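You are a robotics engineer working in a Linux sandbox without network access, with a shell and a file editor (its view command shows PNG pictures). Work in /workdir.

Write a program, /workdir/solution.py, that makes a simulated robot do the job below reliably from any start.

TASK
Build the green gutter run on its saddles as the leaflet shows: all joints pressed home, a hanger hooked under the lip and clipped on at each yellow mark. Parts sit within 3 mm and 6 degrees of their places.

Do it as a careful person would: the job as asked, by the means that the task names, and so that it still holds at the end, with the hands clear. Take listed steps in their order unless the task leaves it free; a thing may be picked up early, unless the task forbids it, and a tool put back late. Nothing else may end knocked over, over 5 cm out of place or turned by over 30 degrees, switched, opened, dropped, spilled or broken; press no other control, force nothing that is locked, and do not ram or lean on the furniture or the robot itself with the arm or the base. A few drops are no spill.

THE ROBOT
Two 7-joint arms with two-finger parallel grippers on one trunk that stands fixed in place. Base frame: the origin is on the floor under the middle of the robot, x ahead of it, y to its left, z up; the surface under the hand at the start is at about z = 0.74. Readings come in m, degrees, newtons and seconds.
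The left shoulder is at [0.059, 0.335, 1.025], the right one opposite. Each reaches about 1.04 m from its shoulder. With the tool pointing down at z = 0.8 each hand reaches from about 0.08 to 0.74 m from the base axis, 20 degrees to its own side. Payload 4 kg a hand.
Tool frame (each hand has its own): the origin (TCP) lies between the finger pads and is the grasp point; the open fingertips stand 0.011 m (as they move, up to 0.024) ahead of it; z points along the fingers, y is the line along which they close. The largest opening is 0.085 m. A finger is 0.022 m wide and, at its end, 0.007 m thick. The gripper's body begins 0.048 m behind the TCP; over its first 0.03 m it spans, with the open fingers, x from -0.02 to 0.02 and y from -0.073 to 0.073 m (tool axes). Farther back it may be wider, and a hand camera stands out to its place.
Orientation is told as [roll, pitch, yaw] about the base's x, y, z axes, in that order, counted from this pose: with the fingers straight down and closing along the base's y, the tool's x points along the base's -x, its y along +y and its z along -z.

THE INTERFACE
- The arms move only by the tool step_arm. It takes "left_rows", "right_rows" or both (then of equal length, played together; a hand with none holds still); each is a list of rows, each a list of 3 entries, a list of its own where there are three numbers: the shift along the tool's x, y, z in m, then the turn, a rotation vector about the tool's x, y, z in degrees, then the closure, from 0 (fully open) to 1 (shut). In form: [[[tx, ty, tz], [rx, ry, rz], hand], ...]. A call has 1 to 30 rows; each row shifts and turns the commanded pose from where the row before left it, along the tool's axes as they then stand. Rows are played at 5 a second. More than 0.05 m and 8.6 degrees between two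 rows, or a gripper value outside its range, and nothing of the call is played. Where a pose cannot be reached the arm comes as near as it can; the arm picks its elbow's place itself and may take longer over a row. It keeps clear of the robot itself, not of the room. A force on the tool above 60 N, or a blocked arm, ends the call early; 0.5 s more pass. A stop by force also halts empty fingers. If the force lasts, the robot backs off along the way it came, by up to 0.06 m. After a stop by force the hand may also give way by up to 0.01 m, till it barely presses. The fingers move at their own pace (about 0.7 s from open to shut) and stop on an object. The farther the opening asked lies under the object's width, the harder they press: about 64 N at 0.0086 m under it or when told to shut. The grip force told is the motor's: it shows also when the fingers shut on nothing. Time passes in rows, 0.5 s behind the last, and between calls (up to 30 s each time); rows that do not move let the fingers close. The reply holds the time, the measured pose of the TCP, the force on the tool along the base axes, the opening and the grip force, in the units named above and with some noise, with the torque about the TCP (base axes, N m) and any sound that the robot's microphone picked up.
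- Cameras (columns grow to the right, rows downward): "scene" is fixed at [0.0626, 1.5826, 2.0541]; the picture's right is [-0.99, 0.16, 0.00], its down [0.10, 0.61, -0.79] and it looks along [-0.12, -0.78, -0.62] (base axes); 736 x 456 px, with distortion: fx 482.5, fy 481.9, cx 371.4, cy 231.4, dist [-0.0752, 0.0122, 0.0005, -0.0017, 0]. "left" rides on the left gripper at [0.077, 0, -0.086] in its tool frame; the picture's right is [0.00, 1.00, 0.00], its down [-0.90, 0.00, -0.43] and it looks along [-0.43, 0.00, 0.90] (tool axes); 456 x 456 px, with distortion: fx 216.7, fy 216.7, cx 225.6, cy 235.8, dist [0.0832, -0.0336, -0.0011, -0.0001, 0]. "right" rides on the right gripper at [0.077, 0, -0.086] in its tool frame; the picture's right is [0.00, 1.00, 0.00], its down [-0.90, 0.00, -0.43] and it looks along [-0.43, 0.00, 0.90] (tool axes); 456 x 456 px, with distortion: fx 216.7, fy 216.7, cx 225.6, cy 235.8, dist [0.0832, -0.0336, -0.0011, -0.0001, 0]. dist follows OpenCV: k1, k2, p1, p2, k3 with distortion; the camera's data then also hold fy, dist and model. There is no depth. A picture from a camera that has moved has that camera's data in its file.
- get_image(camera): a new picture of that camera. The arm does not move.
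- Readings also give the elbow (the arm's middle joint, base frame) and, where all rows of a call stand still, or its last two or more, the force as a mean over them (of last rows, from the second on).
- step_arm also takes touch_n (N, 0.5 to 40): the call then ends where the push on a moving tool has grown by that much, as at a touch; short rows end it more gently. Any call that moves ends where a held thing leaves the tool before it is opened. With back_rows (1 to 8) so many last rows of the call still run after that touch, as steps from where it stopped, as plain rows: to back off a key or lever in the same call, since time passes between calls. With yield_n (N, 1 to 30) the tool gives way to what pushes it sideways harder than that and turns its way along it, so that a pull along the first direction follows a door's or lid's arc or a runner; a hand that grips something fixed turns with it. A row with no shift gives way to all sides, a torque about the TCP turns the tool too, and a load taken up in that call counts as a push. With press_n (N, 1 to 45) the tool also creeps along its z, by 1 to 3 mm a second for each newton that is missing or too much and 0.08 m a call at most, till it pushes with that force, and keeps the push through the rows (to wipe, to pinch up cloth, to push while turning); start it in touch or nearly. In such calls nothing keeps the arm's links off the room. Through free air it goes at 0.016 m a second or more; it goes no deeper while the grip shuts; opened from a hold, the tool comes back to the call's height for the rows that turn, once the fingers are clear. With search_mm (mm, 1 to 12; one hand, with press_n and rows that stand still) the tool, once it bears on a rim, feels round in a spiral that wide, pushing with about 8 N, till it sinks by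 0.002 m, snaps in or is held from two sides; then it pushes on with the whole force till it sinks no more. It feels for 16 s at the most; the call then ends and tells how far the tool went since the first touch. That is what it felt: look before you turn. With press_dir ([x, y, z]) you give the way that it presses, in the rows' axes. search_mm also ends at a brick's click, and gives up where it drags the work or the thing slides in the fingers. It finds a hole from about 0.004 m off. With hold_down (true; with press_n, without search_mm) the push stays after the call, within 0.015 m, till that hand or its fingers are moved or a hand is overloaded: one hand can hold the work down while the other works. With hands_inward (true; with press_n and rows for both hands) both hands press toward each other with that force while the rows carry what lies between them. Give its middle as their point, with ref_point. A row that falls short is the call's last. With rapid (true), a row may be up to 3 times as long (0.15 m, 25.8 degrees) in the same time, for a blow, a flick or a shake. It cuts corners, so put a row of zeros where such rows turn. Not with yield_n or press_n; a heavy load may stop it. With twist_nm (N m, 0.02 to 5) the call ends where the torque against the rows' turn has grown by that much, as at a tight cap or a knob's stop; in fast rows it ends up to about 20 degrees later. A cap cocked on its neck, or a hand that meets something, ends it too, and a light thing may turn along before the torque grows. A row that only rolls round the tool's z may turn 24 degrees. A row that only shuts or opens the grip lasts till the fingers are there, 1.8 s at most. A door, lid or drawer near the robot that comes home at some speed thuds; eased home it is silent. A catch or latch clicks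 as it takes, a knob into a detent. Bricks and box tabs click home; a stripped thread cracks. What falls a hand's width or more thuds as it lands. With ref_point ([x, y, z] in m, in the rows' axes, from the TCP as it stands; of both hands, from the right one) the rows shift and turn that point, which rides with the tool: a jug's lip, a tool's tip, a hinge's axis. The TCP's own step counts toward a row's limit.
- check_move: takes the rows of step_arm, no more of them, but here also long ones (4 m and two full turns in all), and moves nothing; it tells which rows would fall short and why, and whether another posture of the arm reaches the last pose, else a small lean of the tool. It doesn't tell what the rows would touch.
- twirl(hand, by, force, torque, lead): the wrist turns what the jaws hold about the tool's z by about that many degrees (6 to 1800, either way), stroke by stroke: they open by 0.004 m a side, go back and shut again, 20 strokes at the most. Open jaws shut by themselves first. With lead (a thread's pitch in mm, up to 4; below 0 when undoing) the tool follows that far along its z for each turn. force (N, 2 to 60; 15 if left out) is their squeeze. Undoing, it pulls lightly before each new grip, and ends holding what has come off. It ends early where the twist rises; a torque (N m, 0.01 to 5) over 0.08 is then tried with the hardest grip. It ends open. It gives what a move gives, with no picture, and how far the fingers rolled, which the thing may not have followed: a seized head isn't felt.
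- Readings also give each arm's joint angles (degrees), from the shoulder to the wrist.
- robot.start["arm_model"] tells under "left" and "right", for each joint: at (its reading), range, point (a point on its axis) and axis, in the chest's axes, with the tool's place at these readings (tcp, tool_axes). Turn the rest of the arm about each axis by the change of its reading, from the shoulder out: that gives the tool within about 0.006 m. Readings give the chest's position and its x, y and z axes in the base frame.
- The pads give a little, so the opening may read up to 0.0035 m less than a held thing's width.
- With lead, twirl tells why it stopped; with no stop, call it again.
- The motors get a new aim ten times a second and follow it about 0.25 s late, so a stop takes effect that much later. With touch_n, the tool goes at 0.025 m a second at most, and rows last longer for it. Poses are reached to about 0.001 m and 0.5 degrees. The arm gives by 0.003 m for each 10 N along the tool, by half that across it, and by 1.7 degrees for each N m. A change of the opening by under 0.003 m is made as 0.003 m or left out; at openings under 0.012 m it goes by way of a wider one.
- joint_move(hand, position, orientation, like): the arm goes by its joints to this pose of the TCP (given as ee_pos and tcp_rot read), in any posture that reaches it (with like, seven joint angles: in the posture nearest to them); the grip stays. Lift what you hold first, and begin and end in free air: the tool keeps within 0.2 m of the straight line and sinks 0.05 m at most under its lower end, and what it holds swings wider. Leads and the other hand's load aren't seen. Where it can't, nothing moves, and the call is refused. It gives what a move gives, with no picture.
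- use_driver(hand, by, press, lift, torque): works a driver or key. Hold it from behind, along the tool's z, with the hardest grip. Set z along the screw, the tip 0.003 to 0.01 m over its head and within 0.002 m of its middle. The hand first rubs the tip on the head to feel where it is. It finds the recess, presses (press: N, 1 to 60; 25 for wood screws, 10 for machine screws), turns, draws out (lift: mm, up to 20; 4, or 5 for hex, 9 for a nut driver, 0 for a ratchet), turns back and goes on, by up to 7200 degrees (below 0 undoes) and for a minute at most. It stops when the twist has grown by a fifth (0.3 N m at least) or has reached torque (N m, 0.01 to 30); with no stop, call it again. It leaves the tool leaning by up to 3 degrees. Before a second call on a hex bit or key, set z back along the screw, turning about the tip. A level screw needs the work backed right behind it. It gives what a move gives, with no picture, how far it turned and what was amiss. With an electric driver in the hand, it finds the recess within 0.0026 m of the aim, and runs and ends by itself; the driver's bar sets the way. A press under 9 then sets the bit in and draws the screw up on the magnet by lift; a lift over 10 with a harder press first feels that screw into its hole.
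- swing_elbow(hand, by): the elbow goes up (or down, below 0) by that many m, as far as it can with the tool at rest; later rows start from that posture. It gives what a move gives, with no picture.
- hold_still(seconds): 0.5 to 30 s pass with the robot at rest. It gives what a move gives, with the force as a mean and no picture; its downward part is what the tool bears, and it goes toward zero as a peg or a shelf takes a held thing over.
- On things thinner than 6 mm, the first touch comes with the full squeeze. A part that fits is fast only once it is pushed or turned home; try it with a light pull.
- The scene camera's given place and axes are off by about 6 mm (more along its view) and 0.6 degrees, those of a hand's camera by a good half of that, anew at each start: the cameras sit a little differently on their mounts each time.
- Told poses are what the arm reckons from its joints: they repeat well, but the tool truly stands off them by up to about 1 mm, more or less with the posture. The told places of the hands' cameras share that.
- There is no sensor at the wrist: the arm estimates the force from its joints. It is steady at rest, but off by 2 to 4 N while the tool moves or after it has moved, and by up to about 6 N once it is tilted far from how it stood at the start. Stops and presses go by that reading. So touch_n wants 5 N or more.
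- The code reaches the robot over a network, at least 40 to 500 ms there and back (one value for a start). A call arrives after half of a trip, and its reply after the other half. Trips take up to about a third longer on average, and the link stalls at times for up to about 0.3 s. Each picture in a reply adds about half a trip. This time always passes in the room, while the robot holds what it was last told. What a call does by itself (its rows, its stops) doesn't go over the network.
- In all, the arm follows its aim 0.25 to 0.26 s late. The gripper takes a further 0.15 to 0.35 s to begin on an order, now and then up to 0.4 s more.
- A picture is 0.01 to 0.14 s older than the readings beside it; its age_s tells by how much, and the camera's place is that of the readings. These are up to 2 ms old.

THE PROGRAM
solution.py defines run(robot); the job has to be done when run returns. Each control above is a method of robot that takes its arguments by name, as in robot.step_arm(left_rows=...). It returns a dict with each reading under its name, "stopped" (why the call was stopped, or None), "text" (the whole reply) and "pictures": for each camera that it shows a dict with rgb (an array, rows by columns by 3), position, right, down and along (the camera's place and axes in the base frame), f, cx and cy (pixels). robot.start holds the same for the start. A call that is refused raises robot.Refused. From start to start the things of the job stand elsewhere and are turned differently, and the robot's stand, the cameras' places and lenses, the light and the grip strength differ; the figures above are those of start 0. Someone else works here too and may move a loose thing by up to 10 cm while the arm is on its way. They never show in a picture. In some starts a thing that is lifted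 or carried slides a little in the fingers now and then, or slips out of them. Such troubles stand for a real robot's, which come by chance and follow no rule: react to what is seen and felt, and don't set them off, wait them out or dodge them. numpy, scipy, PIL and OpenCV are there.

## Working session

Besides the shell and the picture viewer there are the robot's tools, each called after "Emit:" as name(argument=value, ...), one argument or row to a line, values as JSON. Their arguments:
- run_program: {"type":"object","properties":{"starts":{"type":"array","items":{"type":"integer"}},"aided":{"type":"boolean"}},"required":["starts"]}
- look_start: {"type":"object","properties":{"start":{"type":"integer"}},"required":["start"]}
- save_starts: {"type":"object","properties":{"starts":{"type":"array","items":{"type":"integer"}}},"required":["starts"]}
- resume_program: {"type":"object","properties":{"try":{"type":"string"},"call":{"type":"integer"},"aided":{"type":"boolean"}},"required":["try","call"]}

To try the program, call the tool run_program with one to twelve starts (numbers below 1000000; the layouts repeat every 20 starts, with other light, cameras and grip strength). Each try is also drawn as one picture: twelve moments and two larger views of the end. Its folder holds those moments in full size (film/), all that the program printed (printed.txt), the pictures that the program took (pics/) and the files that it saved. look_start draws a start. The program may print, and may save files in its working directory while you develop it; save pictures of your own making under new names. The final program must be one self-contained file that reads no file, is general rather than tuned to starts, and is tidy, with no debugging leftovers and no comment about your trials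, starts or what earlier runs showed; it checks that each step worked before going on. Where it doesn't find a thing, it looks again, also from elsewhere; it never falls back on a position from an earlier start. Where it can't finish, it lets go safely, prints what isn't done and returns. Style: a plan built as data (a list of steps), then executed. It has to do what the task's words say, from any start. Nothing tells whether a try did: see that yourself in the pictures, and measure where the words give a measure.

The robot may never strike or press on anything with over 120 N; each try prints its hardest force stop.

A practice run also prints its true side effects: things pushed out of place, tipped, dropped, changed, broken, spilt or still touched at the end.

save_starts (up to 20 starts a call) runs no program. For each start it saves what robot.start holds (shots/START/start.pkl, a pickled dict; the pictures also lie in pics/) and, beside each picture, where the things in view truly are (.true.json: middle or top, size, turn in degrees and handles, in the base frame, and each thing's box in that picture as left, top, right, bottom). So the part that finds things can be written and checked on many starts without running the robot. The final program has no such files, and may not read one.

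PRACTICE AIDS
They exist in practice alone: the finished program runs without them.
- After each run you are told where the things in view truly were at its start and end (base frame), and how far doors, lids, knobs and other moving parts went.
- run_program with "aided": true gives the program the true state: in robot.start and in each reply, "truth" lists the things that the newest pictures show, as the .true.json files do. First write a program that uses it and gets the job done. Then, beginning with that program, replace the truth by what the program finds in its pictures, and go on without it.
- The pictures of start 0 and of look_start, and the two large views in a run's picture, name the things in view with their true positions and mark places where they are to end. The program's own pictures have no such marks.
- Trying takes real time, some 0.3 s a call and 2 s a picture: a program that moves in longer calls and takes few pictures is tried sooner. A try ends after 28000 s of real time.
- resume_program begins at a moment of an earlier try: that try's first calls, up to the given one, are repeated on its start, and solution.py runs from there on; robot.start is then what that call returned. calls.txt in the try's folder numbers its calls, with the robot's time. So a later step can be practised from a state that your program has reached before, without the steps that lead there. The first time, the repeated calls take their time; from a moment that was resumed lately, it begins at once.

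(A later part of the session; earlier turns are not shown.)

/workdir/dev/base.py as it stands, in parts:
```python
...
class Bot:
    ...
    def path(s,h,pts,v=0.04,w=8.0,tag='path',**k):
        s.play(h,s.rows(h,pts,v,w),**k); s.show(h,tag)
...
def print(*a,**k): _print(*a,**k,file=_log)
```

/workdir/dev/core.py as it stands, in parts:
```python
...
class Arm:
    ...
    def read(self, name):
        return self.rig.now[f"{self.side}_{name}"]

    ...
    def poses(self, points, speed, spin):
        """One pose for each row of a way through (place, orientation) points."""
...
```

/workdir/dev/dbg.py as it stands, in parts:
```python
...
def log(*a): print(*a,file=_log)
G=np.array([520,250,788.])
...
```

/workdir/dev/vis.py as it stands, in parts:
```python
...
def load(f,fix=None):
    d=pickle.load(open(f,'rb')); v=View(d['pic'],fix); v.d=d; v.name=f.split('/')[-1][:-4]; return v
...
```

Emit:
run_program(
  starts=[2,7,9,21,23,25],
  aided=true,
)

```text
start 2: the program ran to its end; ended at 43 s after 22 calls; force stops 0; side effects: none; picture: runs/045_start2/film.png
truly, at the start (base frame, m): long green gutter middle [0.67, 0.05, 0.833], turned -90.0 degrees; hidden hanger middle [0.507, 0.04, 0.773], turned -90.0 degrees; hidden hanger middle [0.507, -0.035, 0.773], turned -90.0 degrees; hidden hanger middle [0.507, -0.11, 0.773], turned -90.0 degrees; wire leaf strainer middle [0.482, 0.338, 0.789], turned -93.0 degrees; green slip joiner middle [0.507, -0.206, 0.799], turned 0.0 degrees; short green gutter middle [0.507, -0.38, 0.797], turned 0.0 degrees; green left-hand end cap middle [0.672, 0.318, 0.8], turned -180.0 degrees; green right-hand end cap middle [0.672, -0.415, 0.8], turned 0.0 degrees; drop outlet middle [0.58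, 0.152, 0.768], turned 6.0 degrees
truly, at the end (base frame, m): long green gutter middle [0.67, 0.05, 0.833], turned -90.0 degrees; hidden hanger middle [0.507, 0.04, 0.773], turned -90.0 degrees; hidden hanger middle [0.507, -0.035, 0.773], turned -90.0 degrees; hidden hanger middle [0.507, -0.11, 0.773], turned -90.0 degrees; wire leaf strainer middle [0.482, 0.338, 0.789], turned -93.0 degrees; green slip joiner middle [0.507, -0.206, 0.799], turned 0.0 degrees; short green gutter middle [0.507, -0.38, 0.797], turned 0.0 degrees; green left-hand end cap middle [0.672, 0.318, 0.8], turned -180.0 degrees; green right-hand end cap middle [0.672, -0.415, 0.8], turned 0.0 degrees; drop outlet middle [0.58, 0.152, 0.768], turned 6.0 degrees; clip middle [0.57, -0.11, 0.774], turned to -6.0 degrees (shut -6.0, open 25.0); clip middle [0.57, 0.04, 0.774], turned to -6.0 degrees (shut -6.0, open 25.0); clip middle [0.57, -0.035, 0.774], turned to -6.0 degrees (shut -6.0, open 25.0); gutter kit board middle [0.6, -0.05, 0.768], turned -90.0 degrees; orange crew t-shirt middle [0.933, -0.352, 0.784], its own corners (two of the hem, then the upper outer ends) [[1.027, -0.344, 0.743], [0.923, -0.371, 0.742], [1.014, -0.223, 0.752], [1.002, -0.412, 0.741]], the middle of its top edge [0.823, -0.32, 0.744], 12% lying open
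truly, parts that move: clip turns from -6 (shut) to 25 (open) degrees: -6 at the start, -6 to -6 on the way, -6 at the end; clip turns from -6 (shut) to 25 (open) degrees: -6 at the start, -6 to -6 on the way, -6 at the end; clip turns from -6 (shut) to 25 (open) degrees: -6 at the start, -6 to -6 on the way, -6 at the end; clip turns from -6 (shut) to 25 (open) degrees: -6 at the start, -6 to -6 on the way, -6 at the end

start 7: the program ran to its end; ended at 37 s after 22 calls; force stops 0; side effects: none; picture: runs/045_start7/film.png
truly, at the start (base frame, m): long green gutter middle [0.52, 0.25, 0.833], turned -90.0 degrees; hidden hanger middle [0.357, 0.24, 0.773], turned -90.0 degrees; hidden hanger middle [0.357, 0.165, 0.773], turned -90.0 degrees; hidden hanger middle [0.357, 0.09, 0.773], turned -90.0 degrees; wire leaf strainer middle [0.346, 0.547, 0.789], turned 92.0 degrees; green slip joiner middle [0.357, -0.006, 0.799], turned 0.0 degrees; short green gutter middle [0.357, -0.18, 0.797], turned 0.0 degrees; green left-hand end cap middle [0.522, 0.518, 0.8], turned -180.0 degrees; green right-hand end cap middle [0.522, -0.215, 0.8], turned 0.0 degrees; drop outlet middle [0.354, 0.314, 0.768], turned 157.0 degrees; clip middle [0.42, 0.09, 0.774], turned to -6.0 degrees (shut -6.0, open 25.0); gutter kit board middle [0.45, 0.15, 0.768], turned -90.0 degrees; orange crew t-shirt middle [0.783, -0.152, 0.784], its own corners (two of the hem, then the upper outer ends) [[0.877, -0.144, 0.743], [0.773, -0.171, 0.742], [0.864, -0.023, 0.752], [0.852, -0.212, 0.741]], the middle of its top edge [0.673, -0.12, 0.744], 12% lying open
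truly, at the end (base frame, m): long green gutter middle [0.52, 0.25, 0.833], turned -90.0 degrees; hidden hanger middle [0.357, 0.24, 0.773], turned -90.0 degrees; hidden hanger middle [0.357, 0.165, 0.773], turned -90.0 degrees; hidden hanger middle [0.357, 0.09, 0.773], turned -90.0 degrees; wire leaf strainer middle [0.346, 0.547, 0.789], turned 92.0 degrees; green slip joiner middle [0.357, -0.006, 0.799], turned 0.0 degrees; short green gutter middle [0.357, -0.18, 0.797], turned 0.0 degrees; green left-hand end cap middle [0.522, 0.518, 0.8], turned -180.0 degrees; green right-hand end cap middle [0.522, -0.215, 0.8], turned 0.0 degrees; drop outlet middle [0.354, 0.314, 0.768], turned 157.0 degrees; clip middle [0.42, 0.09, 0.774], turned to -6.0 degrees (shut -6.0, open 25.0); clip middle [0.42, 0.24, 0.774], turned to -6.0 degrees (shut -6.0, open 25.0); clip middle [0.42, 0.165, 0.774], turned to -6.0 degrees (shut -6.0, open 25.0); gutter kit board middle [0.45, 0.15, 0.768], turned -90.0 degrees; orange crew t-shirt middle [0.783, -0.152, 0.784], its own corners (two of the hem, then the upper outer ends) [[0.877, -0.144, 0.743], [0.773, -0.171, 0.742], [0.864, -0.023, 0.752], [0.852, -0.212, 0.741]], the middle of its top edge [0.673, -0.12, 0.744], 12% lying open
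truly, parts that move: clip turns from -6 (shut) to 25 (open) degrees: -6 at the start, -6 to -6 on the way, -6 at the end; clip turns from -6 (shut) to 25 (open) degrees: -6 at the start, -6 to -6 on the way, -6 at the end; clip turns from -6 (shut) to 25 (open) degrees: -6 at the start, -6 to -6 on the way, -6 at the end; clip turns from -6 (shut) to 25 (open) degrees: -6 at the start, -6 to -6 on the way, -6 at the end

start 9: the program ran to its end; ended at 39 s after 22 calls; force stops 0; side effects: none; picture: runs/045_start9/film.png
truly, at the start (base frame, m): long green gutter middle [0.621, 0.2, 0.833], turned -90.0 degrees; hidden hanger middle [0.457, 0.19, 0.773], turned -90.0 degrees; hidden hanger middle [0.457, 0.115, 0.773], turned -90.0 degrees; hidden hanger middle [0.457, 0.04, 0.773], turned -90.0 degrees; wire leaf strainer middle [0.623, 0.521, 0.789], turned -8.0 degrees; green slip joiner middle [0.457, -0.056, 0.799], turned 0.0 degrees; short green gutter middle [0.457, -0.23, 0.797], turned 0.0 degrees; green left-hand end cap middle [0.622, 0.467, 0.8], turned -180.0 degrees; green right-hand end cap middle [0.622, -0.265, 0.8], turned 0.0 degrees; drop outlet middle [0.511, 0.254, 0.768], turned 170.0 degrees; gutter kit board middle [0.55, 0.1, 0.768], turned -90.0 degrees
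truly, at the end (base frame, m): long green gutter middle [0.621, 0.2, 0.833], turned -90.0 degrees; hidden hanger middle [0.457, 0.19, 0.773], turned -90.0 degrees; hidden hanger middle [0.457, 0.115, 0.773], turned -90.0 degrees; hidden hanger middle [0.457, 0.04, 0.773], turned -90.0 degrees; wire leaf strainer middle [0.623, 0.521, 0.789], turned -8.0 degrees; green slip joiner middle [0.457, -0.056, 0.799], turned 0.0 degrees; short green gutter middle [0.457, -0.23, 0.797], turned 0.0 degrees; green left-hand end cap middle [0.622, 0.467, 0.8], turned -180.0 degrees; green right-hand end cap middle [0.622, -0.265, 0.8], turned 0.0 degrees; drop outlet middle [0.511, 0.254, 0.768], turned 170.0 degrees; clip middle [0.52, 0.04, 0.774], turned to -6.0 degrees (shut -6.0, open 25.0); clip middle [0.52, 0.19, 0.774], turned to -6.0 degrees (shut -6.0, open 25.0); clip middle [0.52, 0.115, 0.774], turned to -6.0 degrees (shut -6.0, open 25.0); gutter kit board middle [0.55, 0.1, 0.768], turned -90.0 degrees; gutter leaflet middle [0.89, 0.303, 0.873], turned -81.0 degrees; orange crew t-shirt middle [0.883, -0.203, 0.784], its own corners (two of the hem, then the upper outer ends) [[0.977, -0.195, 0.743], [0.873, -0.222, 0.742], [0.964, -0.074, 0.752], [0.952, -0.262, 0.741]], the middle of its top edge [0.773, -0.171, 0.744], 12% lying open
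truly, parts that move: clip turns from -6 (shut) to 25 (open) degrees: -6 at the start, -6 to -6 on the way, -6 at the end; clip turns from -6 (shut) to 25 (open) degrees: -6 at the start, -6 to -6 on the way, -6 at the end; clip turns from -6 (shut) to 25 (open) degrees: -6 at the start, -6 to -6 on the way, -6 at the end; clip turns from -6 (shut) to 25 (open) degrees: -6 at the start, -6 to -6 on the way, -6 at the end

start 21: the program ran to its end; ended at 39 s after 22 calls; force stops 0; side effects: none; picture: runs/045_start21/film.png
truly, at the start (base frame, m): long green gutter middle [0.571, 0.2, 0.833], turned -90.0 degrees; hidden hanger middle [0.373, 0.203, 0.773], turned -107.0 degrees; hidden hanger middle [0.407, 0.115, 0.773], turned -90.0 degrees; hidden hanger middle [0.388, 0.031, 0.773], turned -112.0 degrees; wire leaf strainer middle [0.41, 0.39, 0.789], turned 90.0 degrees; green slip joiner middle [0.407, -0.056, 0.799], turned 0.0 degrees; short green gutter middle [0.407, -0.23, 0.797], turned 0.0 degrees; green left-hand end cap middle [0.572, 0.467, 0.8], turned -180.0 degrees; green right-hand end cap middle [0.572, -0.265, 0.8], turned 0.0 degrees; drop outlet middle [0.416, 0.312, 0.768], turned 71.0 degrees; clip middle [0.434, 0.185, 0.774], turned to -6.0 degrees (shut -6.0, open 25.0); gutter kit board middle [0.5, 0.1, 0.768], turned -90.0 degrees
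truly, at the end (base frame, m): long green gutter middle [0.571, 0.2, 0.833], turned -90.0 degrees; hidden hanger middle [0.373, 0.203, 0.773], turned -107.0 degrees; hidden hanger middle [0.407, 0.115, 0.773], turned -90.0 degrees; hidden hanger middle [0.388, 0.031, 0.773], turned -112.0 degrees; wire leaf strainer middle [0.41, 0.39, 0.789], turned 90.0 degrees; green slip joiner middle [0.407, -0.056, 0.799], turned 0.0 degrees; short green gutter middle [0.407, -0.23, 0.797], turned 0.0 degrees; green left-hand end cap middle [0.572, 0.467, 0.8], turned -180.0 degrees; green right-hand end cap middle [0.572, -0.265, 0.8], turned 0.0 degrees; drop outlet middle [0.416, 0.312, 0.768], turned 71.0 degrees; clip middle [0.447, 0.008, 0.774], turned to -6.0 degrees (shut -6.0, open 25.0); clip middle [0.434, 0.185, 0.774], turned to -6.0 degrees (shut -6.0, open 25.0); clip middle [0.47, 0.115, 0.774], turned to -6.0 degrees (shut -6.0, open 25.0); gutter kit board middle [0.5, 0.1, 0.768], turned -90.0 degrees; orange crew t-shirt middle [0.833, -0.203, 0.784], its own corners (two of the hem, then the upper outer ends) [[0.927, -0.195, 0.743], [0.823, -0.222, 0.742], [0.914, -0.074, 0.752], [0.902, -0.262, 0.741]], the middle of its top edge [0.723, -0.171, 0.744], 12% lying open; gutter leaflet middle [0.848, 0.221, 0.873], turned -78.0 degrees
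truly, parts that move: clip turns from -6 (shut) to 25 (open) degrees: -6 at the start, -6 to -6 on the way, -6 at the end; clip turns from -6 (shut) to 25 (open) degrees: -6 at the start, -6 to -6 on the way, -6 at the end; clip turns from -6 (shut) to 25 (open) degrees: -6 at the start, -6 to -6 on the way, -6 at the end; clip turns from -6 (shut) to 25 (open) degrees: -6 at the start, -6 to -6 on the way, -6 at the end

start 23: the program ran to its end; ended at 38 s after 22 calls; force stops 0; side effects: none; picture: runs/045_start23/film.png
truly, at the start (base frame, m): long green gutter middle [0.62, 0.05, 0.833], turned -90.0 degrees; hidden hanger middle [0.457, 0.04, 0.773], turned -90.0 degrees; hidden hanger middle [0.457, -0.035, 0.773], turned -90.0 degrees; hidden hanger middle [0.457, -0.11, 0.773], turned -90.0 degrees; wire leaf strainer middle [0.598, 0.399, 0.789], turned 30.0 degrees; green slip joiner middle [0.457, -0.206, 0.799], turned 0.0 degrees; short green gutter middle [0.457, -0.38, 0.797], turned 0.0 degrees; green left-hand end cap middle [0.622, 0.318, 0.8], turned -180.0 degrees; green right-hand end cap middle [0.622, -0.415, 0.8], turned 0.0 degrees; drop outlet middle [0.506, 0.128, 0.768], turned 105.0 degrees; gutter kit board middle [0.55, -0.05, 0.768], turned -90.0 degrees
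truly, at the end (base frame, m): long green gutter middle [0.62, 0.05, 0.833], turned -90.0 degrees; hidden hanger middle [0.457, 0.04, 0.773], turned -90.0 degrees; hidden hanger middle [0.457, -0.035, 0.773], turned -90.0 degrees; hidden hanger middle [0.457, -0.11, 0.773], turned -90.0 degrees; wire leaf strainer middle [0.598, 0.399, 0.789], turned 30.0 degrees; green slip joiner middle [0.457, -0.206, 0.799], turned 0.0 degrees; short green gutter middle [0.457, -0.38, 0.797], turned 0.0 degrees; green left-hand end cap middle [0.622, 0.318, 0.8], turned -180.0 degrees; green right-hand end cap middle [0.622, -0.415, 0.8], turned 0.0 degrees; drop outlet middle [0.506, 0.128, 0.768], turned 105.0 degrees; clip middle [0.52, -0.11, 0.774], turned to -6.0 degrees (shut -6.0, open 25.0); clip middle [0.52, 0.04, 0.774], turned to -6.0 degrees (shut -6.0, open 25.0); clip middle [0.52, -0.035, 0.774], turned to -6.0 degrees (shut -6.0, open 25.0); gutter kit board middle [0.55, -0.05, 0.768], turned -90.0 degrees; gutter leaflet middle [0.894, 0.165, 0.873], turned -97.0 degrees; orange crew t-shirt middle [0.883, -0.352, 0.784], its own corners (two of the hem, then the upper outer ends) [[0.977, -0.344, 0.743], [0.873, -0.371, 0.742], [0.964, -0.223, 0.752], [0.952, -0.412, 0.741]], the middle of its top edge [0.773, -0.32, 0.744], 12% lying open
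truly, parts that move: clip turns from -6 (shut) to 25 (open) degrees: -6 at the start, -6 to -6 on the way, -6 at the end; clip turns from -6 (shut) to 25 (open) degrees: -6 at the start, -6 to -6 on the way, -6 at the end; clip turns from -6 (shut) to 25 (open) degrees: -6 at the start, -6 to -6 on the way, -6 at the end; clip turns from -6 (shut) to 25 (open) degrees: -6 at the start, -6 to -6 on the way, -6 at the end

start 25: the program ran to its end; ended at 40 s after 22 calls; force stops 0; side effects: none; picture: runs/045_start25/film.png
truly, at the start (base frame, m): long green gutter middle [0.621, 0.15, 0.833], turned -90.0 degrees; hidden hanger middle [0.475, 0.124, 0.773], turned -95.0 degrees; hidden hanger middle [0.457, 0.065, 0.773], turned -90.0 degrees; hidden hanger middle [0.457, -0.01, 0.773], turned -90.0 degrees; wire leaf strainer middle [0.48, 0.457, 0.789], turned 102.0 degrees; green slip joiner middle [0.457, -0.106, 0.799], turned 0.0 degrees; short green gutter middle [0.457, -0.28, 0.797], turned 0.0 degrees; green left-hand end cap middle [0.622, 0.417, 0.8], turned -180.0 degrees; green right-hand end cap middle [0.622, -0.315, 0.8], turned 0.0 degrees; drop outlet middle [0.461, 0.305, 0.768], turned -46.0 degrees; gutter kit board middle [0.55, 0.05, 0.768], turned -90.0 degrees
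truly, at the end (base frame, m): long green gutter middle [0.621, 0.15, 0.833], turned -90.0 degrees; hidden hanger middle [0.475, 0.124, 0.773], turned -95.0 degrees; hidden hanger middle [0.457, 0.065, 0.773], turned -90.0 degrees; hidden hanger middle [0.457, -0.01, 0.773], turned -90.0 degrees; wire leaf strainer middle [0.48, 0.457, 0.789], turned 102.0 degrees; green slip joiner middle [0.457, -0.106, 0.799], turned 0.0 degrees; short green gutter middle [0.457, -0.28, 0.797], turned 0.0 degrees; green left-hand end cap middle [0.622, 0.417, 0.8], turned -180.0 degrees; green right-hand end cap middle [0.622, -0.315, 0.8], turned 0.0 degrees; drop outlet middle [0.461, 0.305, 0.768], turned -46.0 degrees; clip middle [0.52, -0.01, 0.774], turned to -6.0 degrees (shut -6.0, open 25.0); clip middle [0.538, 0.119, 0.774], turned to -6.0 degrees (shut -6.0, open 25.0); gutter kit board middle [0.55, 0.05, 0.768], turned -90.0 degrees; clip middle [0.52, 0.065, 0.774], turned to -6.0 degrees (shut -6.0, open 25.0); orange crew t-shirt middle [0.883, -0.253, 0.784], its own corners (two of the hem, then the upper outer ends) [[0.977, -0.245, 0.743], [0.873, -0.272, 0.742], [0.964, -0.124, 0.752], [0.952, -0.312, 0.741]], the middle of its top edge [0.773, -0.221, 0.744], 12% lying open
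truly, parts that move: clip turns from -6 (shut) to 25 (open) degrees: -6 at the start, -6 to -6 on the way, -6 at the end; clip turns from -6 (shut) to 25 (open) degrees: -6 at the start, -6 to -6 on the way, -6 at the end; clip turns from -6 (shut) to 25 (open) degrees: -6 at the start, -6 to -6 on the way, -6 at the end; clip turns from -6 (shut) to 25 (open) degrees: -6 at the start, -6 to -6 on the way, -6 at the end
```

```bash
cd /workdir; grep -h miss runs/045_start{2,7,9}/log.txt | awk '{print $2}' | tr '\n' ' '; cat > dev/sv.py <<'EOF'
import sys,pickle,cv2,numpy as np
sys.path.insert(0,'/workdir/dev')
ims=[]
for f in sys.argv[2:]:
    d=pickle.load(open(f,'rb'))
    for v in d['views']:
        if sys.argv[1]=='all' or str(v['tag']) in sys.argv[1].split(','):
            im=np.ascontiguousarray(v['pic']['rgb'][:,:,::-1]); cv2.putText(im,f"{f.split('/')[-2][4:]} {v['side']} {v['tag']}",(4,16),0,0.55,(0,255,255),1); ims.append(im)
cols=4
h,w=456,456; rows=(len(ims)+cols-1)//cols
M=np.zeros((h*rows,w*cols,3),np.uint8)
for k,i in enumerate(ims): M[k//cols*h:k//cols*h+h,k%cols*w:k%cols*w+w]=i
cv2.imwrite('/workdir/pics/m.png',M)
EOF
python3 dev/sv.py all runs/045_start21/survey.pkl
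```

```text
0.8 0.3 0.5 0.6 0.5 0.9 1.1 0.6 0.9 1.1 0.5 0.2 2.6 1.7 1.6 0.7 1.2 0.2 0.6 0.3 0.8 0.5 0.5 1.0 1.1 1.8 0.6 1.2 0.3 0.7 1.0 0.5 0.5 0.6 0.6 1.0 
```

View /workdir/pics/m.png

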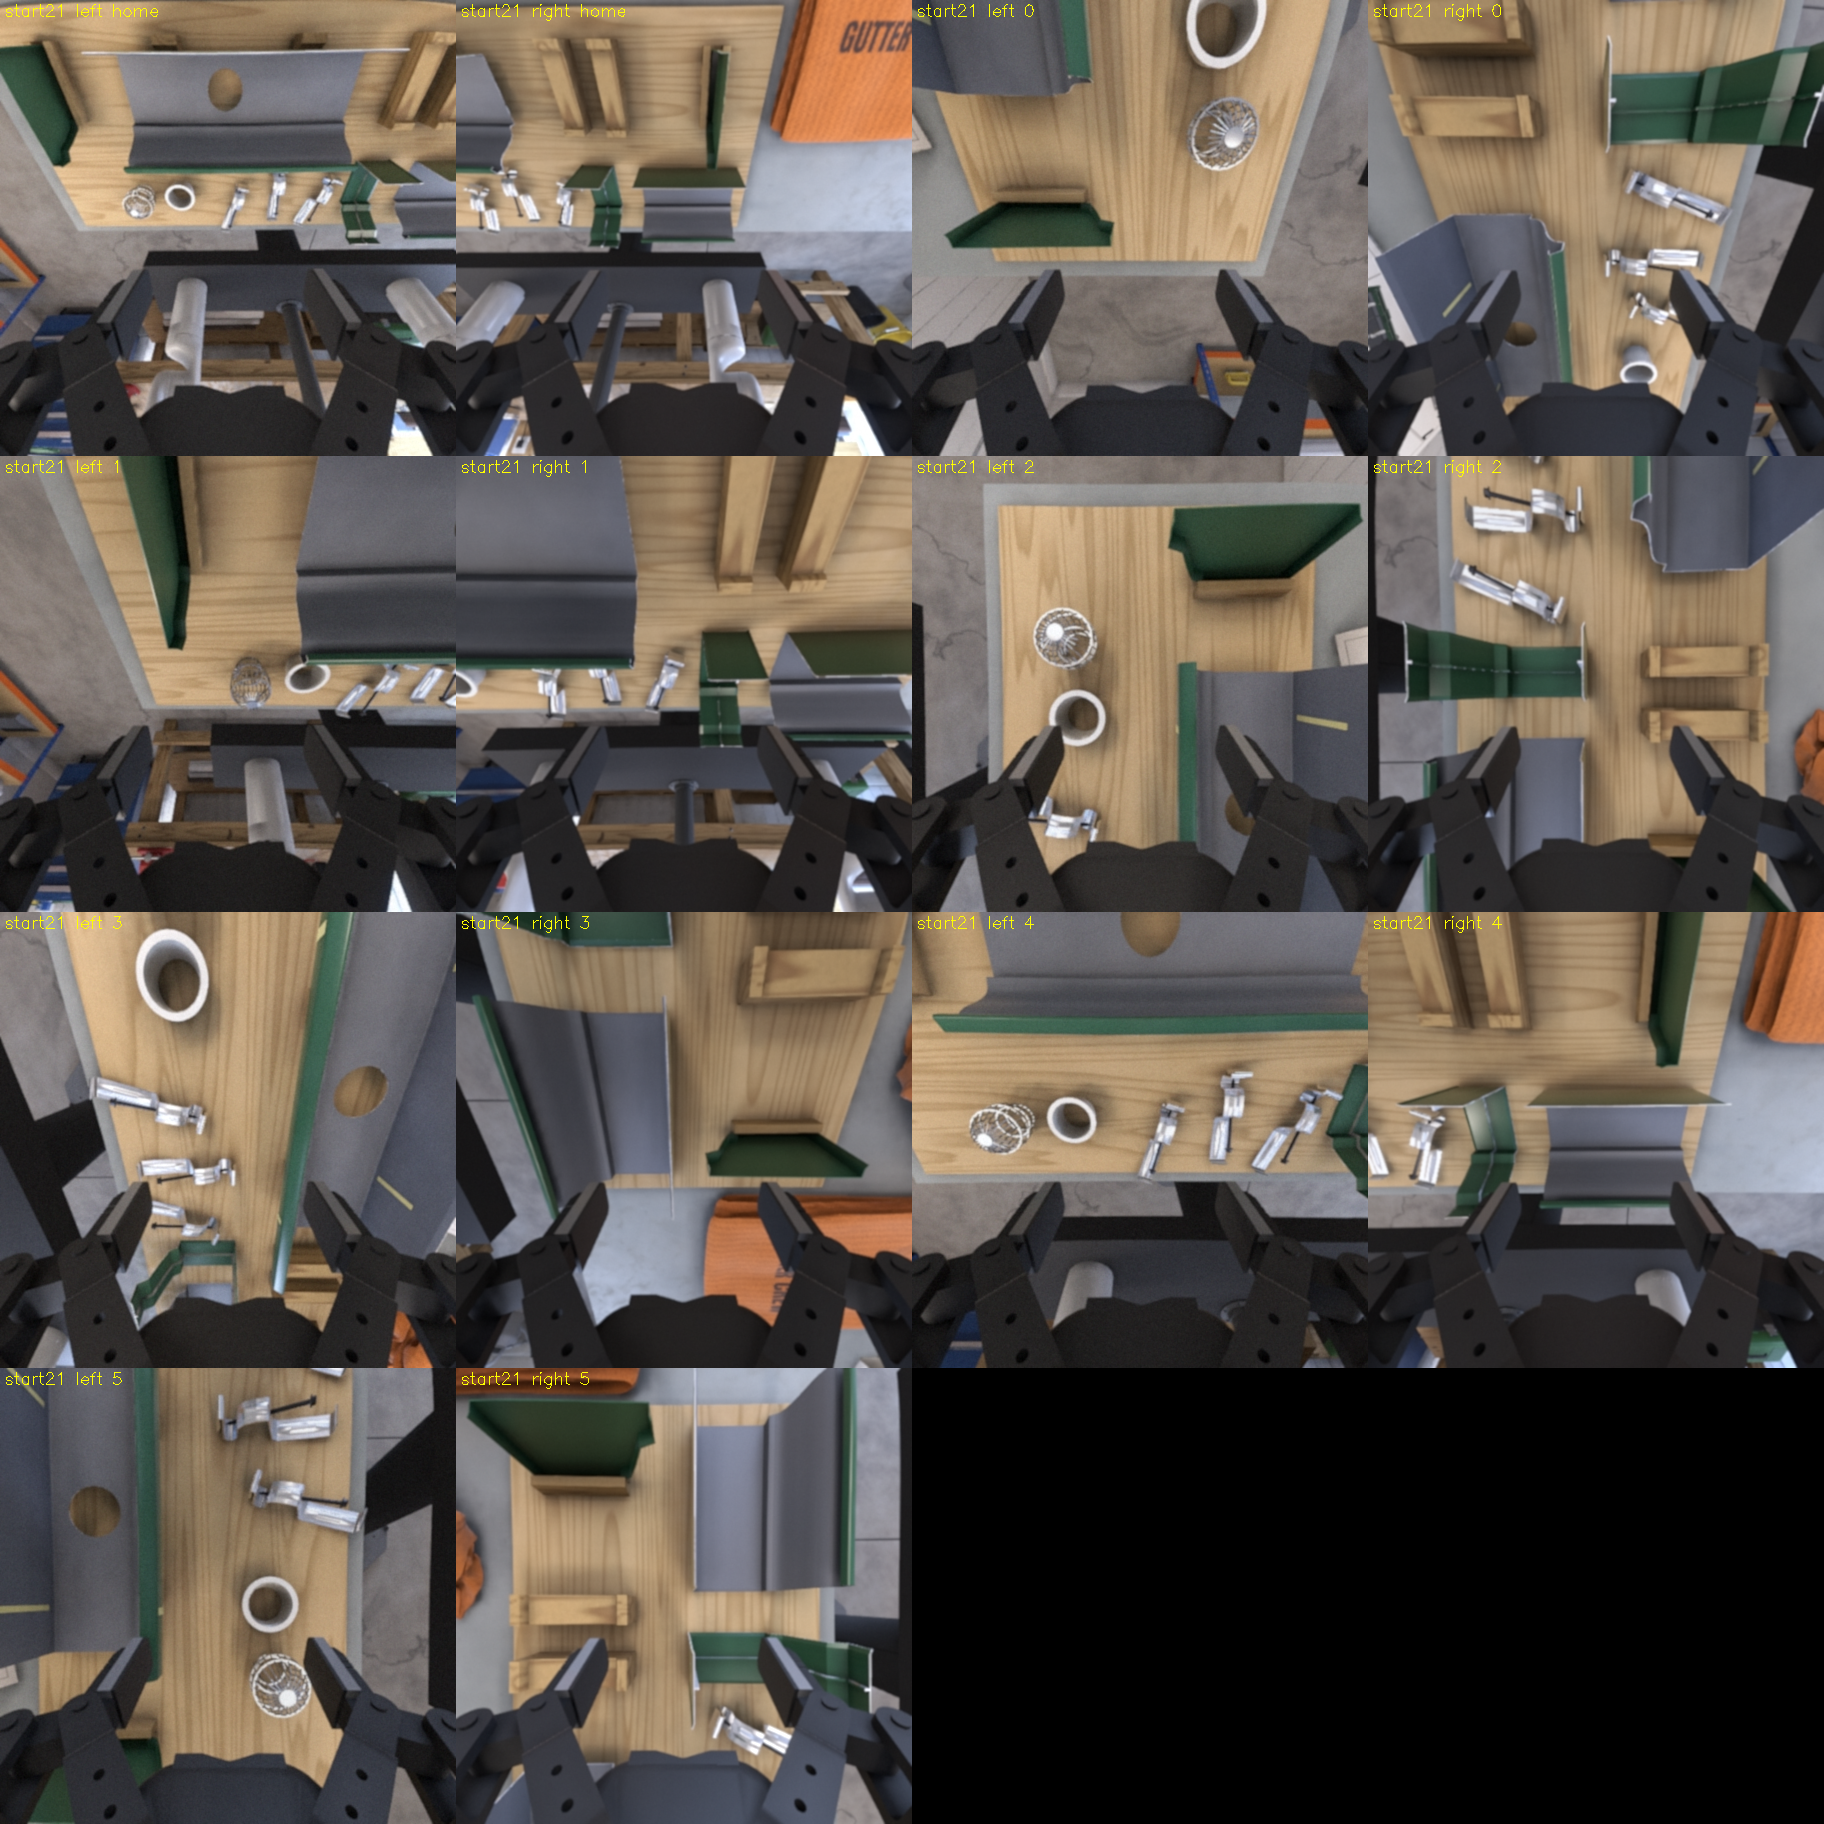

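```bash
mkdir -p /workdir/src; cd /workdir; cat > src/a_base.py <<'EOF'
"""Builds the green gutter run on its saddles.

Lengths are in mm, angles in degrees and forces in N. A pose is a 4 x 4 matrix. The gutter's
parts share one frame: x across the run toward the back wall, y along it, z up from its floor.
"""
from dataclasses import dataclass

import cv2
import numpy as np
from scipy.optimize import least_squares
from scipy.spatial import ConvexHull
from scipy.spatial.transform import Rotation as Rot


class Trouble(Exception):
    """Something did not go as planned."""


# ---------------------------------------------------------------- geometry

def vec(*values):
    return np.array(values, float)


def unit(v):
    return v / np.maximum(np.linalg.norm(v, axis=-1, keepdims=True), 1e-9)


def pose(place=(0, 0, 0), rotation=np.eye(3)):
    T = np.eye(4)
    T[:3, :3], T[:3, 3] = rotation, place
    return T


def at(x=0.0, y=0.0, z=0.0):
    return pose((x, y, z))


def turn(axis, degrees):
    return pose(rotation=Rot.from_euler(axis, degrees, degrees=True).as_matrix())


def screw(six):
    """The pose of a shift and a rotation vector (radians)."""
    return pose(six[:3], Rot.from_rotvec(six[3:]).as_matrix())


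def unscrew(T):
    return np.r_[T[:3, 3], Rot.from_matrix(T[:3, :3]).as_rotvec()]


def inv(T):
    return np.linalg.inv(T)


def apply(T, points):
    return np.asarray(points, float) @ T[:3, :3].T + T[:3, 3]


def apart(A, B):
    """Distance and angle between two poses."""
    six = unscrew(inv(A) @ B)
    return np.linalg.norm(six[:3]), np.degrees(np.linalg.norm(six[3:]))


def between(A, B, share):
    return A @ screw(share * unscrew(inv(A) @ B))


def down(yaw):
    """The tool with its fingers down. Its camera is on the +x side at 180, on the +y side at 270."""
    return turn("z", yaw) @ turn("y", 180)

EOF
cat > src/c_camera.py <<'EOF'

# ---------------------------------------------------------------- pictures

TONES = np.array([[1 / 3, 1, -0.5], [1 / 3, 0, 1], [1 / 3, -1, -0.5]], np.float32)  # light, warm, green
WOOD_TONE = vec(0, 0.5, 0.05)


def sample(image, uv):
    """The image's values at these pixel positions."""
    flat = uv.reshape(-1, 2).astype(np.float32)
    grid = np.resize(flat, (len(flat) // 1000 + 1, 1000, 2))
    values = cv2.remap(image, grid, None, cv2.INTER_LINEAR, borderMode=cv2.BORDER_REPLICATE)
    return values.reshape(-1, *image.shape[2:])[:len(flat)].reshape(uv.shape[:-1] + image.shape[2:])


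class Camera:
    """What has been learnt of a hand's camera: its error on the mount, and how it shows the board's wood."""

    def __init__(self):
        self.error = np.zeros(6)
        self.wood = None


class View:
    """One picture, with the things that were close to the lens when it was taken."""

    def __init__(self, picture, camera, near=()):
        self.camera, self.near = camera, list(near)
        self.rgb = np.asarray(picture["rgb"], np.float32)
        axes = Rot.from_matrix(np.column_stack([picture[name] for name in ("right", "down", "along")]))
        self.told = pose(1000 * np.array(picture["position"]), axes.as_matrix())
        self.lens = np.array([[picture["f"], 0, picture["cx"]],
                              [0, picture.get("fy", picture["f"]), picture["cy"]], [0, 0, 1]], float)
        self.dist = np.array(picture.get("dist", np.zeros(5)), float)
        self.raw_tones = np.log(cv2.GaussianBlur(self.rgb, (0, 0), 0.6) + 6) @ TONES
        if camera.wood is None:
            camera.wood = self.wood_tone()

    @property
    def T(self):
        return self.told @ screw(self.camera.error)

    @property
    def tones(self):
        return self.raw_tones - self.camera.wood.astype(np.float32)

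    def wood_tone(self):
        tones, tone = self.raw_tones.reshape(-1, 3), WOOD_TONE
        tones = tones[tones[:, 0] > 4.2]
        for reach in (0.25, 0.15, 0.1, 0.1):
            like = tones[np.hypot(tones[:, 1] - tone[1], 2 * (tones[:, 2] - tone[2])) < reach]
            if len(like) < 500:
                return WOOD_TONE + (5, 0, 0)
            tone = np.median(like, axis=0)
        return tone

    def pixels(self, points):
        seen = apply(inv(self.T), points)
        x, y = np.moveaxis(seen[..., :2] / np.maximum(seen[..., 2:], 1e-3), -1, 0)
        k1, k2, p1, p2, k3 = self.dist
        r2 = np.minimum(x * x + y * y, 2.6)
        gain = 1 + r2 * (k1 + r2 * (k2 + r2 * k3))
        u = x * gain + 2 * p1 * x * y + p2 * (r2 + 2 * x * x)
        v = y * gain + 2 * p2 * x * y + p1 * (r2 + 2 * y * y)
        return np.stack([u, v], -1) * self.lens.diagonal()[:2] + self.lens[:2, 2]

    def rays(self, uv):
        flat = cv2.undistortPointsIter(uv.reshape(-1, 1, 2).astype(float), self.lens, self.dist,
                                       None, None, (3, 20, 1e-6)).reshape(-1, 2)
        return np.c_[flat, np.ones(len(flat))] @ self.T[:3, :3].T

    def on_level(self, uv, z):
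        eye, rays = self.T[:3, 3], self.rays(uv)
        return eye + rays * (z - eye[2]) / rays[:, 2:]

    def shows(self, uv, margin=0):
        return np.all((uv >= margin) & (uv <= vec(*self.rgb.shape[1::-1]) - 1 - margin), axis=-1)


def grain_map(view, grid):
    """The wood's grain as seen on a level grid of points, and where it is seen well."""
    uv = view.pixels(grid)
    tones = sample(view.tones, uv)
    smooth = cv2.GaussianBlur(tones, (0, 0), 1.2)
    steep = unit(view.T[:3, 3] - grid)[..., 2] > 0.6
    wood = view.shows(uv, 2) & steep & (np.hypot(smooth[..., 1], 2 * smooth[..., 2]) < 0.2) & (smooth[..., 0] > -0.7)
    return smooth[..., 0] - cv2.GaussianBlur(tones[..., 0], (0, 0), 3.5), wood.astype(np.uint8)


def best_shift(patch, area):
    """Where the patch lies in the area, from its middle, and a weight that tells in which directions that is sure."""
    fit = cv2.matchTemplate(area, patch, cv2.TM_CCOEFF_NORMED).astype(float)
    i, j = np.unravel_index(fit.argmax(), fit.shape)
    if fit[i, j] < 0.7 or min(i, j) == 0 or max(i, j) == len(fit) - 1:
        return None
    q = fit[i - 1:i + 2, j - 1:j + 2]
    mixed = (q[2, 2] + q[0, 0] - q[2, 0] - q[0, 2]) / 4
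    bend = -np.array([[q[2, 1] + q[0, 1] - 2 * q[1, 1], mixed], [mixed, q[1, 2] + q[1, 0] - 2 * q[1, 1]]])
    if np.linalg.eigvalsh(bend)[0] < 1e-3:
        return None
    slope = vec(q[2, 1] - q[0, 1], q[1, 2] - q[1, 0]) / 2
    return vec(i, j) - len(fit) // 2 + np.linalg.solve(bend, slope), np.linalg.cholesky(bend / np.trace(bend)).T


def calibrate(camera, views, grid, level, sure=0.0):
    """Finds the camera's error on its mount by making the board's grain agree between views.

    Returns the height of the board's top."""
    half = 12
    for reach in (9, 3, 2):
        grid[..., 2] = level
        maps, wide = [grain_map(view, grid) for view in views], half + reach
        clear = [cv2.erode(wood, np.ones((2 * half + 9,) * 2), borderValue=0) for _, wood in maps]
        pairs = []
        for a in range(len(views)):
            for b in range(a):
                for i, j in 10 * np.argwhere((clear[a] & clear[b])[wide:-wide:10, wide:-wide:10]) + wide:
                    found = best_shift(maps[a][0][i - half:i + half + 1, j - half:j + half + 1],
                                       maps[b][0][i - wide:i + wide + 1, j - wide:j + wide + 1])
                    if found:
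                        moved = grid[i, j] + found[0] @ (grid[[1, 0], [0, 1]] - grid[0, 0])
                        pairs.append(((a, b), (views[a].pixels(grid[i, j]), views[b].pixels(moved)), found[1]))
        if len(pairs) < 40:
            raise Trouble("the board's grain is not seen well enough to calibrate a camera")
        owner, uv, weight = (np.array(column) for column in zip(*pairs))
        axes = unit(grid[[1, 0], [0, 1]] - grid[0, 0])

        def misfit(x):
            camera.error, places = x[:6], np.zeros((len(pairs), 2, 3))
            for k in np.unique(owner):
                places[owner == k] = views[k].on_level(uv[owner == k], x[6])
            gaps = (places[:, 0] - places[:, 1]) @ axes.T
            return np.r_[np.einsum("nij,nj->ni", weight, gaps).ravel(), x[:3] * 0.03, x[3:6] * 15, sure*(x[6]-752)]

        r = least_squares(misfit, np.r_[camera.error, level], loss="cauchy", f_scale=reach / 8, x_scale="jac")
        x = r.x
        camera.error, level = x[:6], x[6]
    calibrate.info=(len(pairs),np.median(np.abs(r.fun)).round(3))
    return level

EOF
cat > dev/lib.py <<'EOF'
import glob,pickle,time,sys,os
os.chdir('/workdir')
for _f in sorted(glob.glob('/workdir/src/[a-y]_*.py')): exec(compile(open(_f).read(),_f,'exec'),globals())
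np.set_printoptions(suppress=True,precision=2,linewidth=170)
def truth(T,name): return [t for t in T if name in t['name']]
def tile(ims,cols,out='/workdir/pics/m.png'):
    h=max(i.shape[0] for i in ims);w=max(i.shape[1] for i in ims);rows=(len(ims)+cols-1)//cols
    M=np.zeros((h*rows,w*cols,3),np.uint8)
    for k,i in enumerate(ims): M[k//cols*h:k//cols*h+i.shape[0],k%cols*w:k%cols*w+i.shape[1]]=i
    cv2.imwrite(out,M)
EOF
cat > dev/t1.py <<'EOF'
exec(open('/workdir/dev/lib.py').read())
for f in sorted(glob.glob('runs/045*/survey.pkl')):
    d=pickle.load(open(f,'rb')); G=d['G']
    for side in ('left','right'):
      for sure in (0,10):
        cam=Camera(); vs=[View(v['pic'],cam) for v in d['views'] if v['side']==side]
        xs,ys=np.meshgrid(np.arange(-245,105.),np.arange(-545,345.),indexing='ij'); grid=np.stack([xs+G[0],ys+G[1],0*xs],-1)
        t=time.time(); z=calibrate(cam,vs[1:],grid,752.,sure)
        print(f[9:16],side[0],cam.wood,round(z,2),cam.error[:3],np.degrees(cam.error[3:]),calibrate.info,round(time.time()-t,1))
EOF
python3 dev/t1.py
```

```text
start2/ l [5.03 0.54 0.03] 752.12 [-0.69  1.81  2.24] [-0.15 -0.22 -0.3 ] (1978, np.float64(0.072)) 3.7
start2/ l [5.03 0.54 0.03] 752.08 [-0.69  1.81  2.26] [-0.14 -0.22 -0.3 ] (1979, np.float64(0.072)) 3.7
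start2/ r [4.95 0.46 0.03] 751.4 [-2.76  2.7  -1.36] [ 0.19 -0.2   0.16] (1105, np.float64(0.087)) 2.7
start2/ r [4.95 0.46 0.03] 751.41 [-2.76  2.7  -1.37] [ 0.19 -0.2   0.16] (1107, np.float64(0.087)) 2.7
start21 l [4.96 0.45 0.05] 751.57 [-0.32  0.75  0.03] [-0.54 -0.21  0.13] (1136, np.float64(0.081)) 2.7
start21 l [4.96 0.45 0.05] 751.59 [-0.33  0.73  0.02] [-0.54 -0.21  0.13] (1142, np.float64(0.08)) 2.8
start21 r [4.94 0.41 0.04] 750.55 [ 0.58  0.77 -1.71] [-0.1  -0.27  0.17] (1248, np.float64(0.06)) 2.8
start21 r [4.94 0.41 0.04] 750.55 [ 0.58  0.77 -1.71] [-0.1  -0.27  0.17] (1252, np.float64(0.06)) 2.7
start23 l [4.98 0.48 0.06] 751.07 [-0.28  3.32  3.38] [-0.16  0.07 -0.35] (2319, np.float64(0.068)) 3.6
start23 l [4.98 0.48 0.06] 751.08 [-0.28  3.32  3.37] [-0.16  0.07 -0.35] (2318, np.float64(0.068)) 3.7
start23 r [4.99 0.48 0.06] 751.26 [ 0.79 -2.06  2.38] [-0.47  0.3   0.28] (1121, np.float64(0.067)) 2.7
start23 r [4.99 0.48 0.06] 751.28 [ 0.79 -2.06  2.4 ] [-0.47  0.3   0.28] (1114, np.float64(0.066)) 2.6
start25 l [5.11 0.49 0.05] 751.71 [-1.64 -0.38 -2.5 ] [ 0.24 -0.   -0.21] (1978, np.float64(0.055)) 3.3
start25 l [5.11 0.49 0.05] 751.72 [-1.64 -0.39 -2.51] [ 0.24 -0.   -0.21] (1972, np.float64(0.056)) 3.4
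start25 r [4.89 0.51 0.04] 750.94 [2.78 1.19 4.4 ] [ 0.03 -0.01  0.2 ] (1068, np.float64(0.095)) 2.9
start25 r [4.89 0.51 0.04] 750.95 [2.77 1.2  4.41] [ 0.03 -0.01  0.2 ] (1068, np.float64(0.096)) 2.8
start7/ l [4.75 0.48 0.04] 751.62 [1.96 1.35 0.61] [-0.08  0.45  0.  ] (1992, np.float64(0.066)) 3.5
start7/ l [4.75 0.48 0.04] 751.64 [1.97 1.35 0.6 ] [-0.08  0.44  0.01] (1995, np.float64(0.066)) 3.6
start7/ r [4.78 0.28 0.07] 751.54 [1.54 0.28 1.2 ] [-0.32 -0.22 -0.31] (927, np.float64(0.082)) 2.7
start7/ r [4.78 0.28 0.07] 751.56 [1.54 0.28 1.21] [-0.32 -0.22 -0.31] (924, np.float64(0.083)) 2.7
start9/ l [5.07 0.46 0.03] 752.11 [-2.49  4.19 -1.49] [-0.05  0.28 -0.36] (1726, np.float64(0.092)) 3.7
start9/ l [5.07 0.46 0.03] 752.04 [-2.5   4.21 -1.45] [-0.04  0.28 -0.37] (1721, np.float64(0.091)) 3.9
start9/ r [4.88 0.43 0.03] 751.89 [-1.85  1.73 -3.06] [ 0.11  0.15 -0.22] (1315, np.float64(0.055)) 2.7
start9/ r [4.88 0.43 0.03] 751.98 [-1.83  1.75 -3.06] [ 0.11  0.15 -0.22] (1320, np.float64(0.055)) 2.9
```

```bash
cd /workdir; cat > dev/crop.py <<'EOF'
import sys,pickle,cv2,numpy as np
# crop.py cols  file:x0,y0,x1,y1:scale ...
ims=[]
for a in sys.argv[2:]:
    f,b,s=a.split(':'); x0,y0,x1,y1=map(int,b.split(',')); im=pickle.load(open(f,'rb'))['pic']['rgb'][y0:y1,x0:x1,::-1] if f.endswith('pkl') else cv2.imread(f)[y0:y1,x0:x1]
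    ims.append(cv2.resize(np.ascontiguousarray(im),None,fx=float(s),fy=float(s),interpolation=cv2.INTER_CUBIC))
cols=int(sys.argv[1]);h=max(i.shape[0] for i in ims);w=max(i.shape[1] for i in ims);rows=(len(ims)+cols-1)//cols
M=np.zeros((h*rows,w*cols,3),np.uint8)
for k,i in enumerate(ims): M[k//cols*h:k//cols*h+i.shape[0],k%cols*w:k%cols*w+i.shape[1]]=i
cv2.imwrite('/workdir/pics/m.png',M)
EOF
R=runs/004_start7; python3 dev/crop.py 3 $R/w_top.pkl:100,50,356,306:2 $R/w_s.pkl:100,50,356,306:2 runs/044_start7/o4.pkl:100,0,356,256:2 runs/043_start7/e110.pkl:0,0,456,456:1.12 runs/044_start7/c1.pkl:0,0,456,456:1.12 runs/043_start7/o1.pkl:0,0,456,456:1.12
```

```text
(no output)
```

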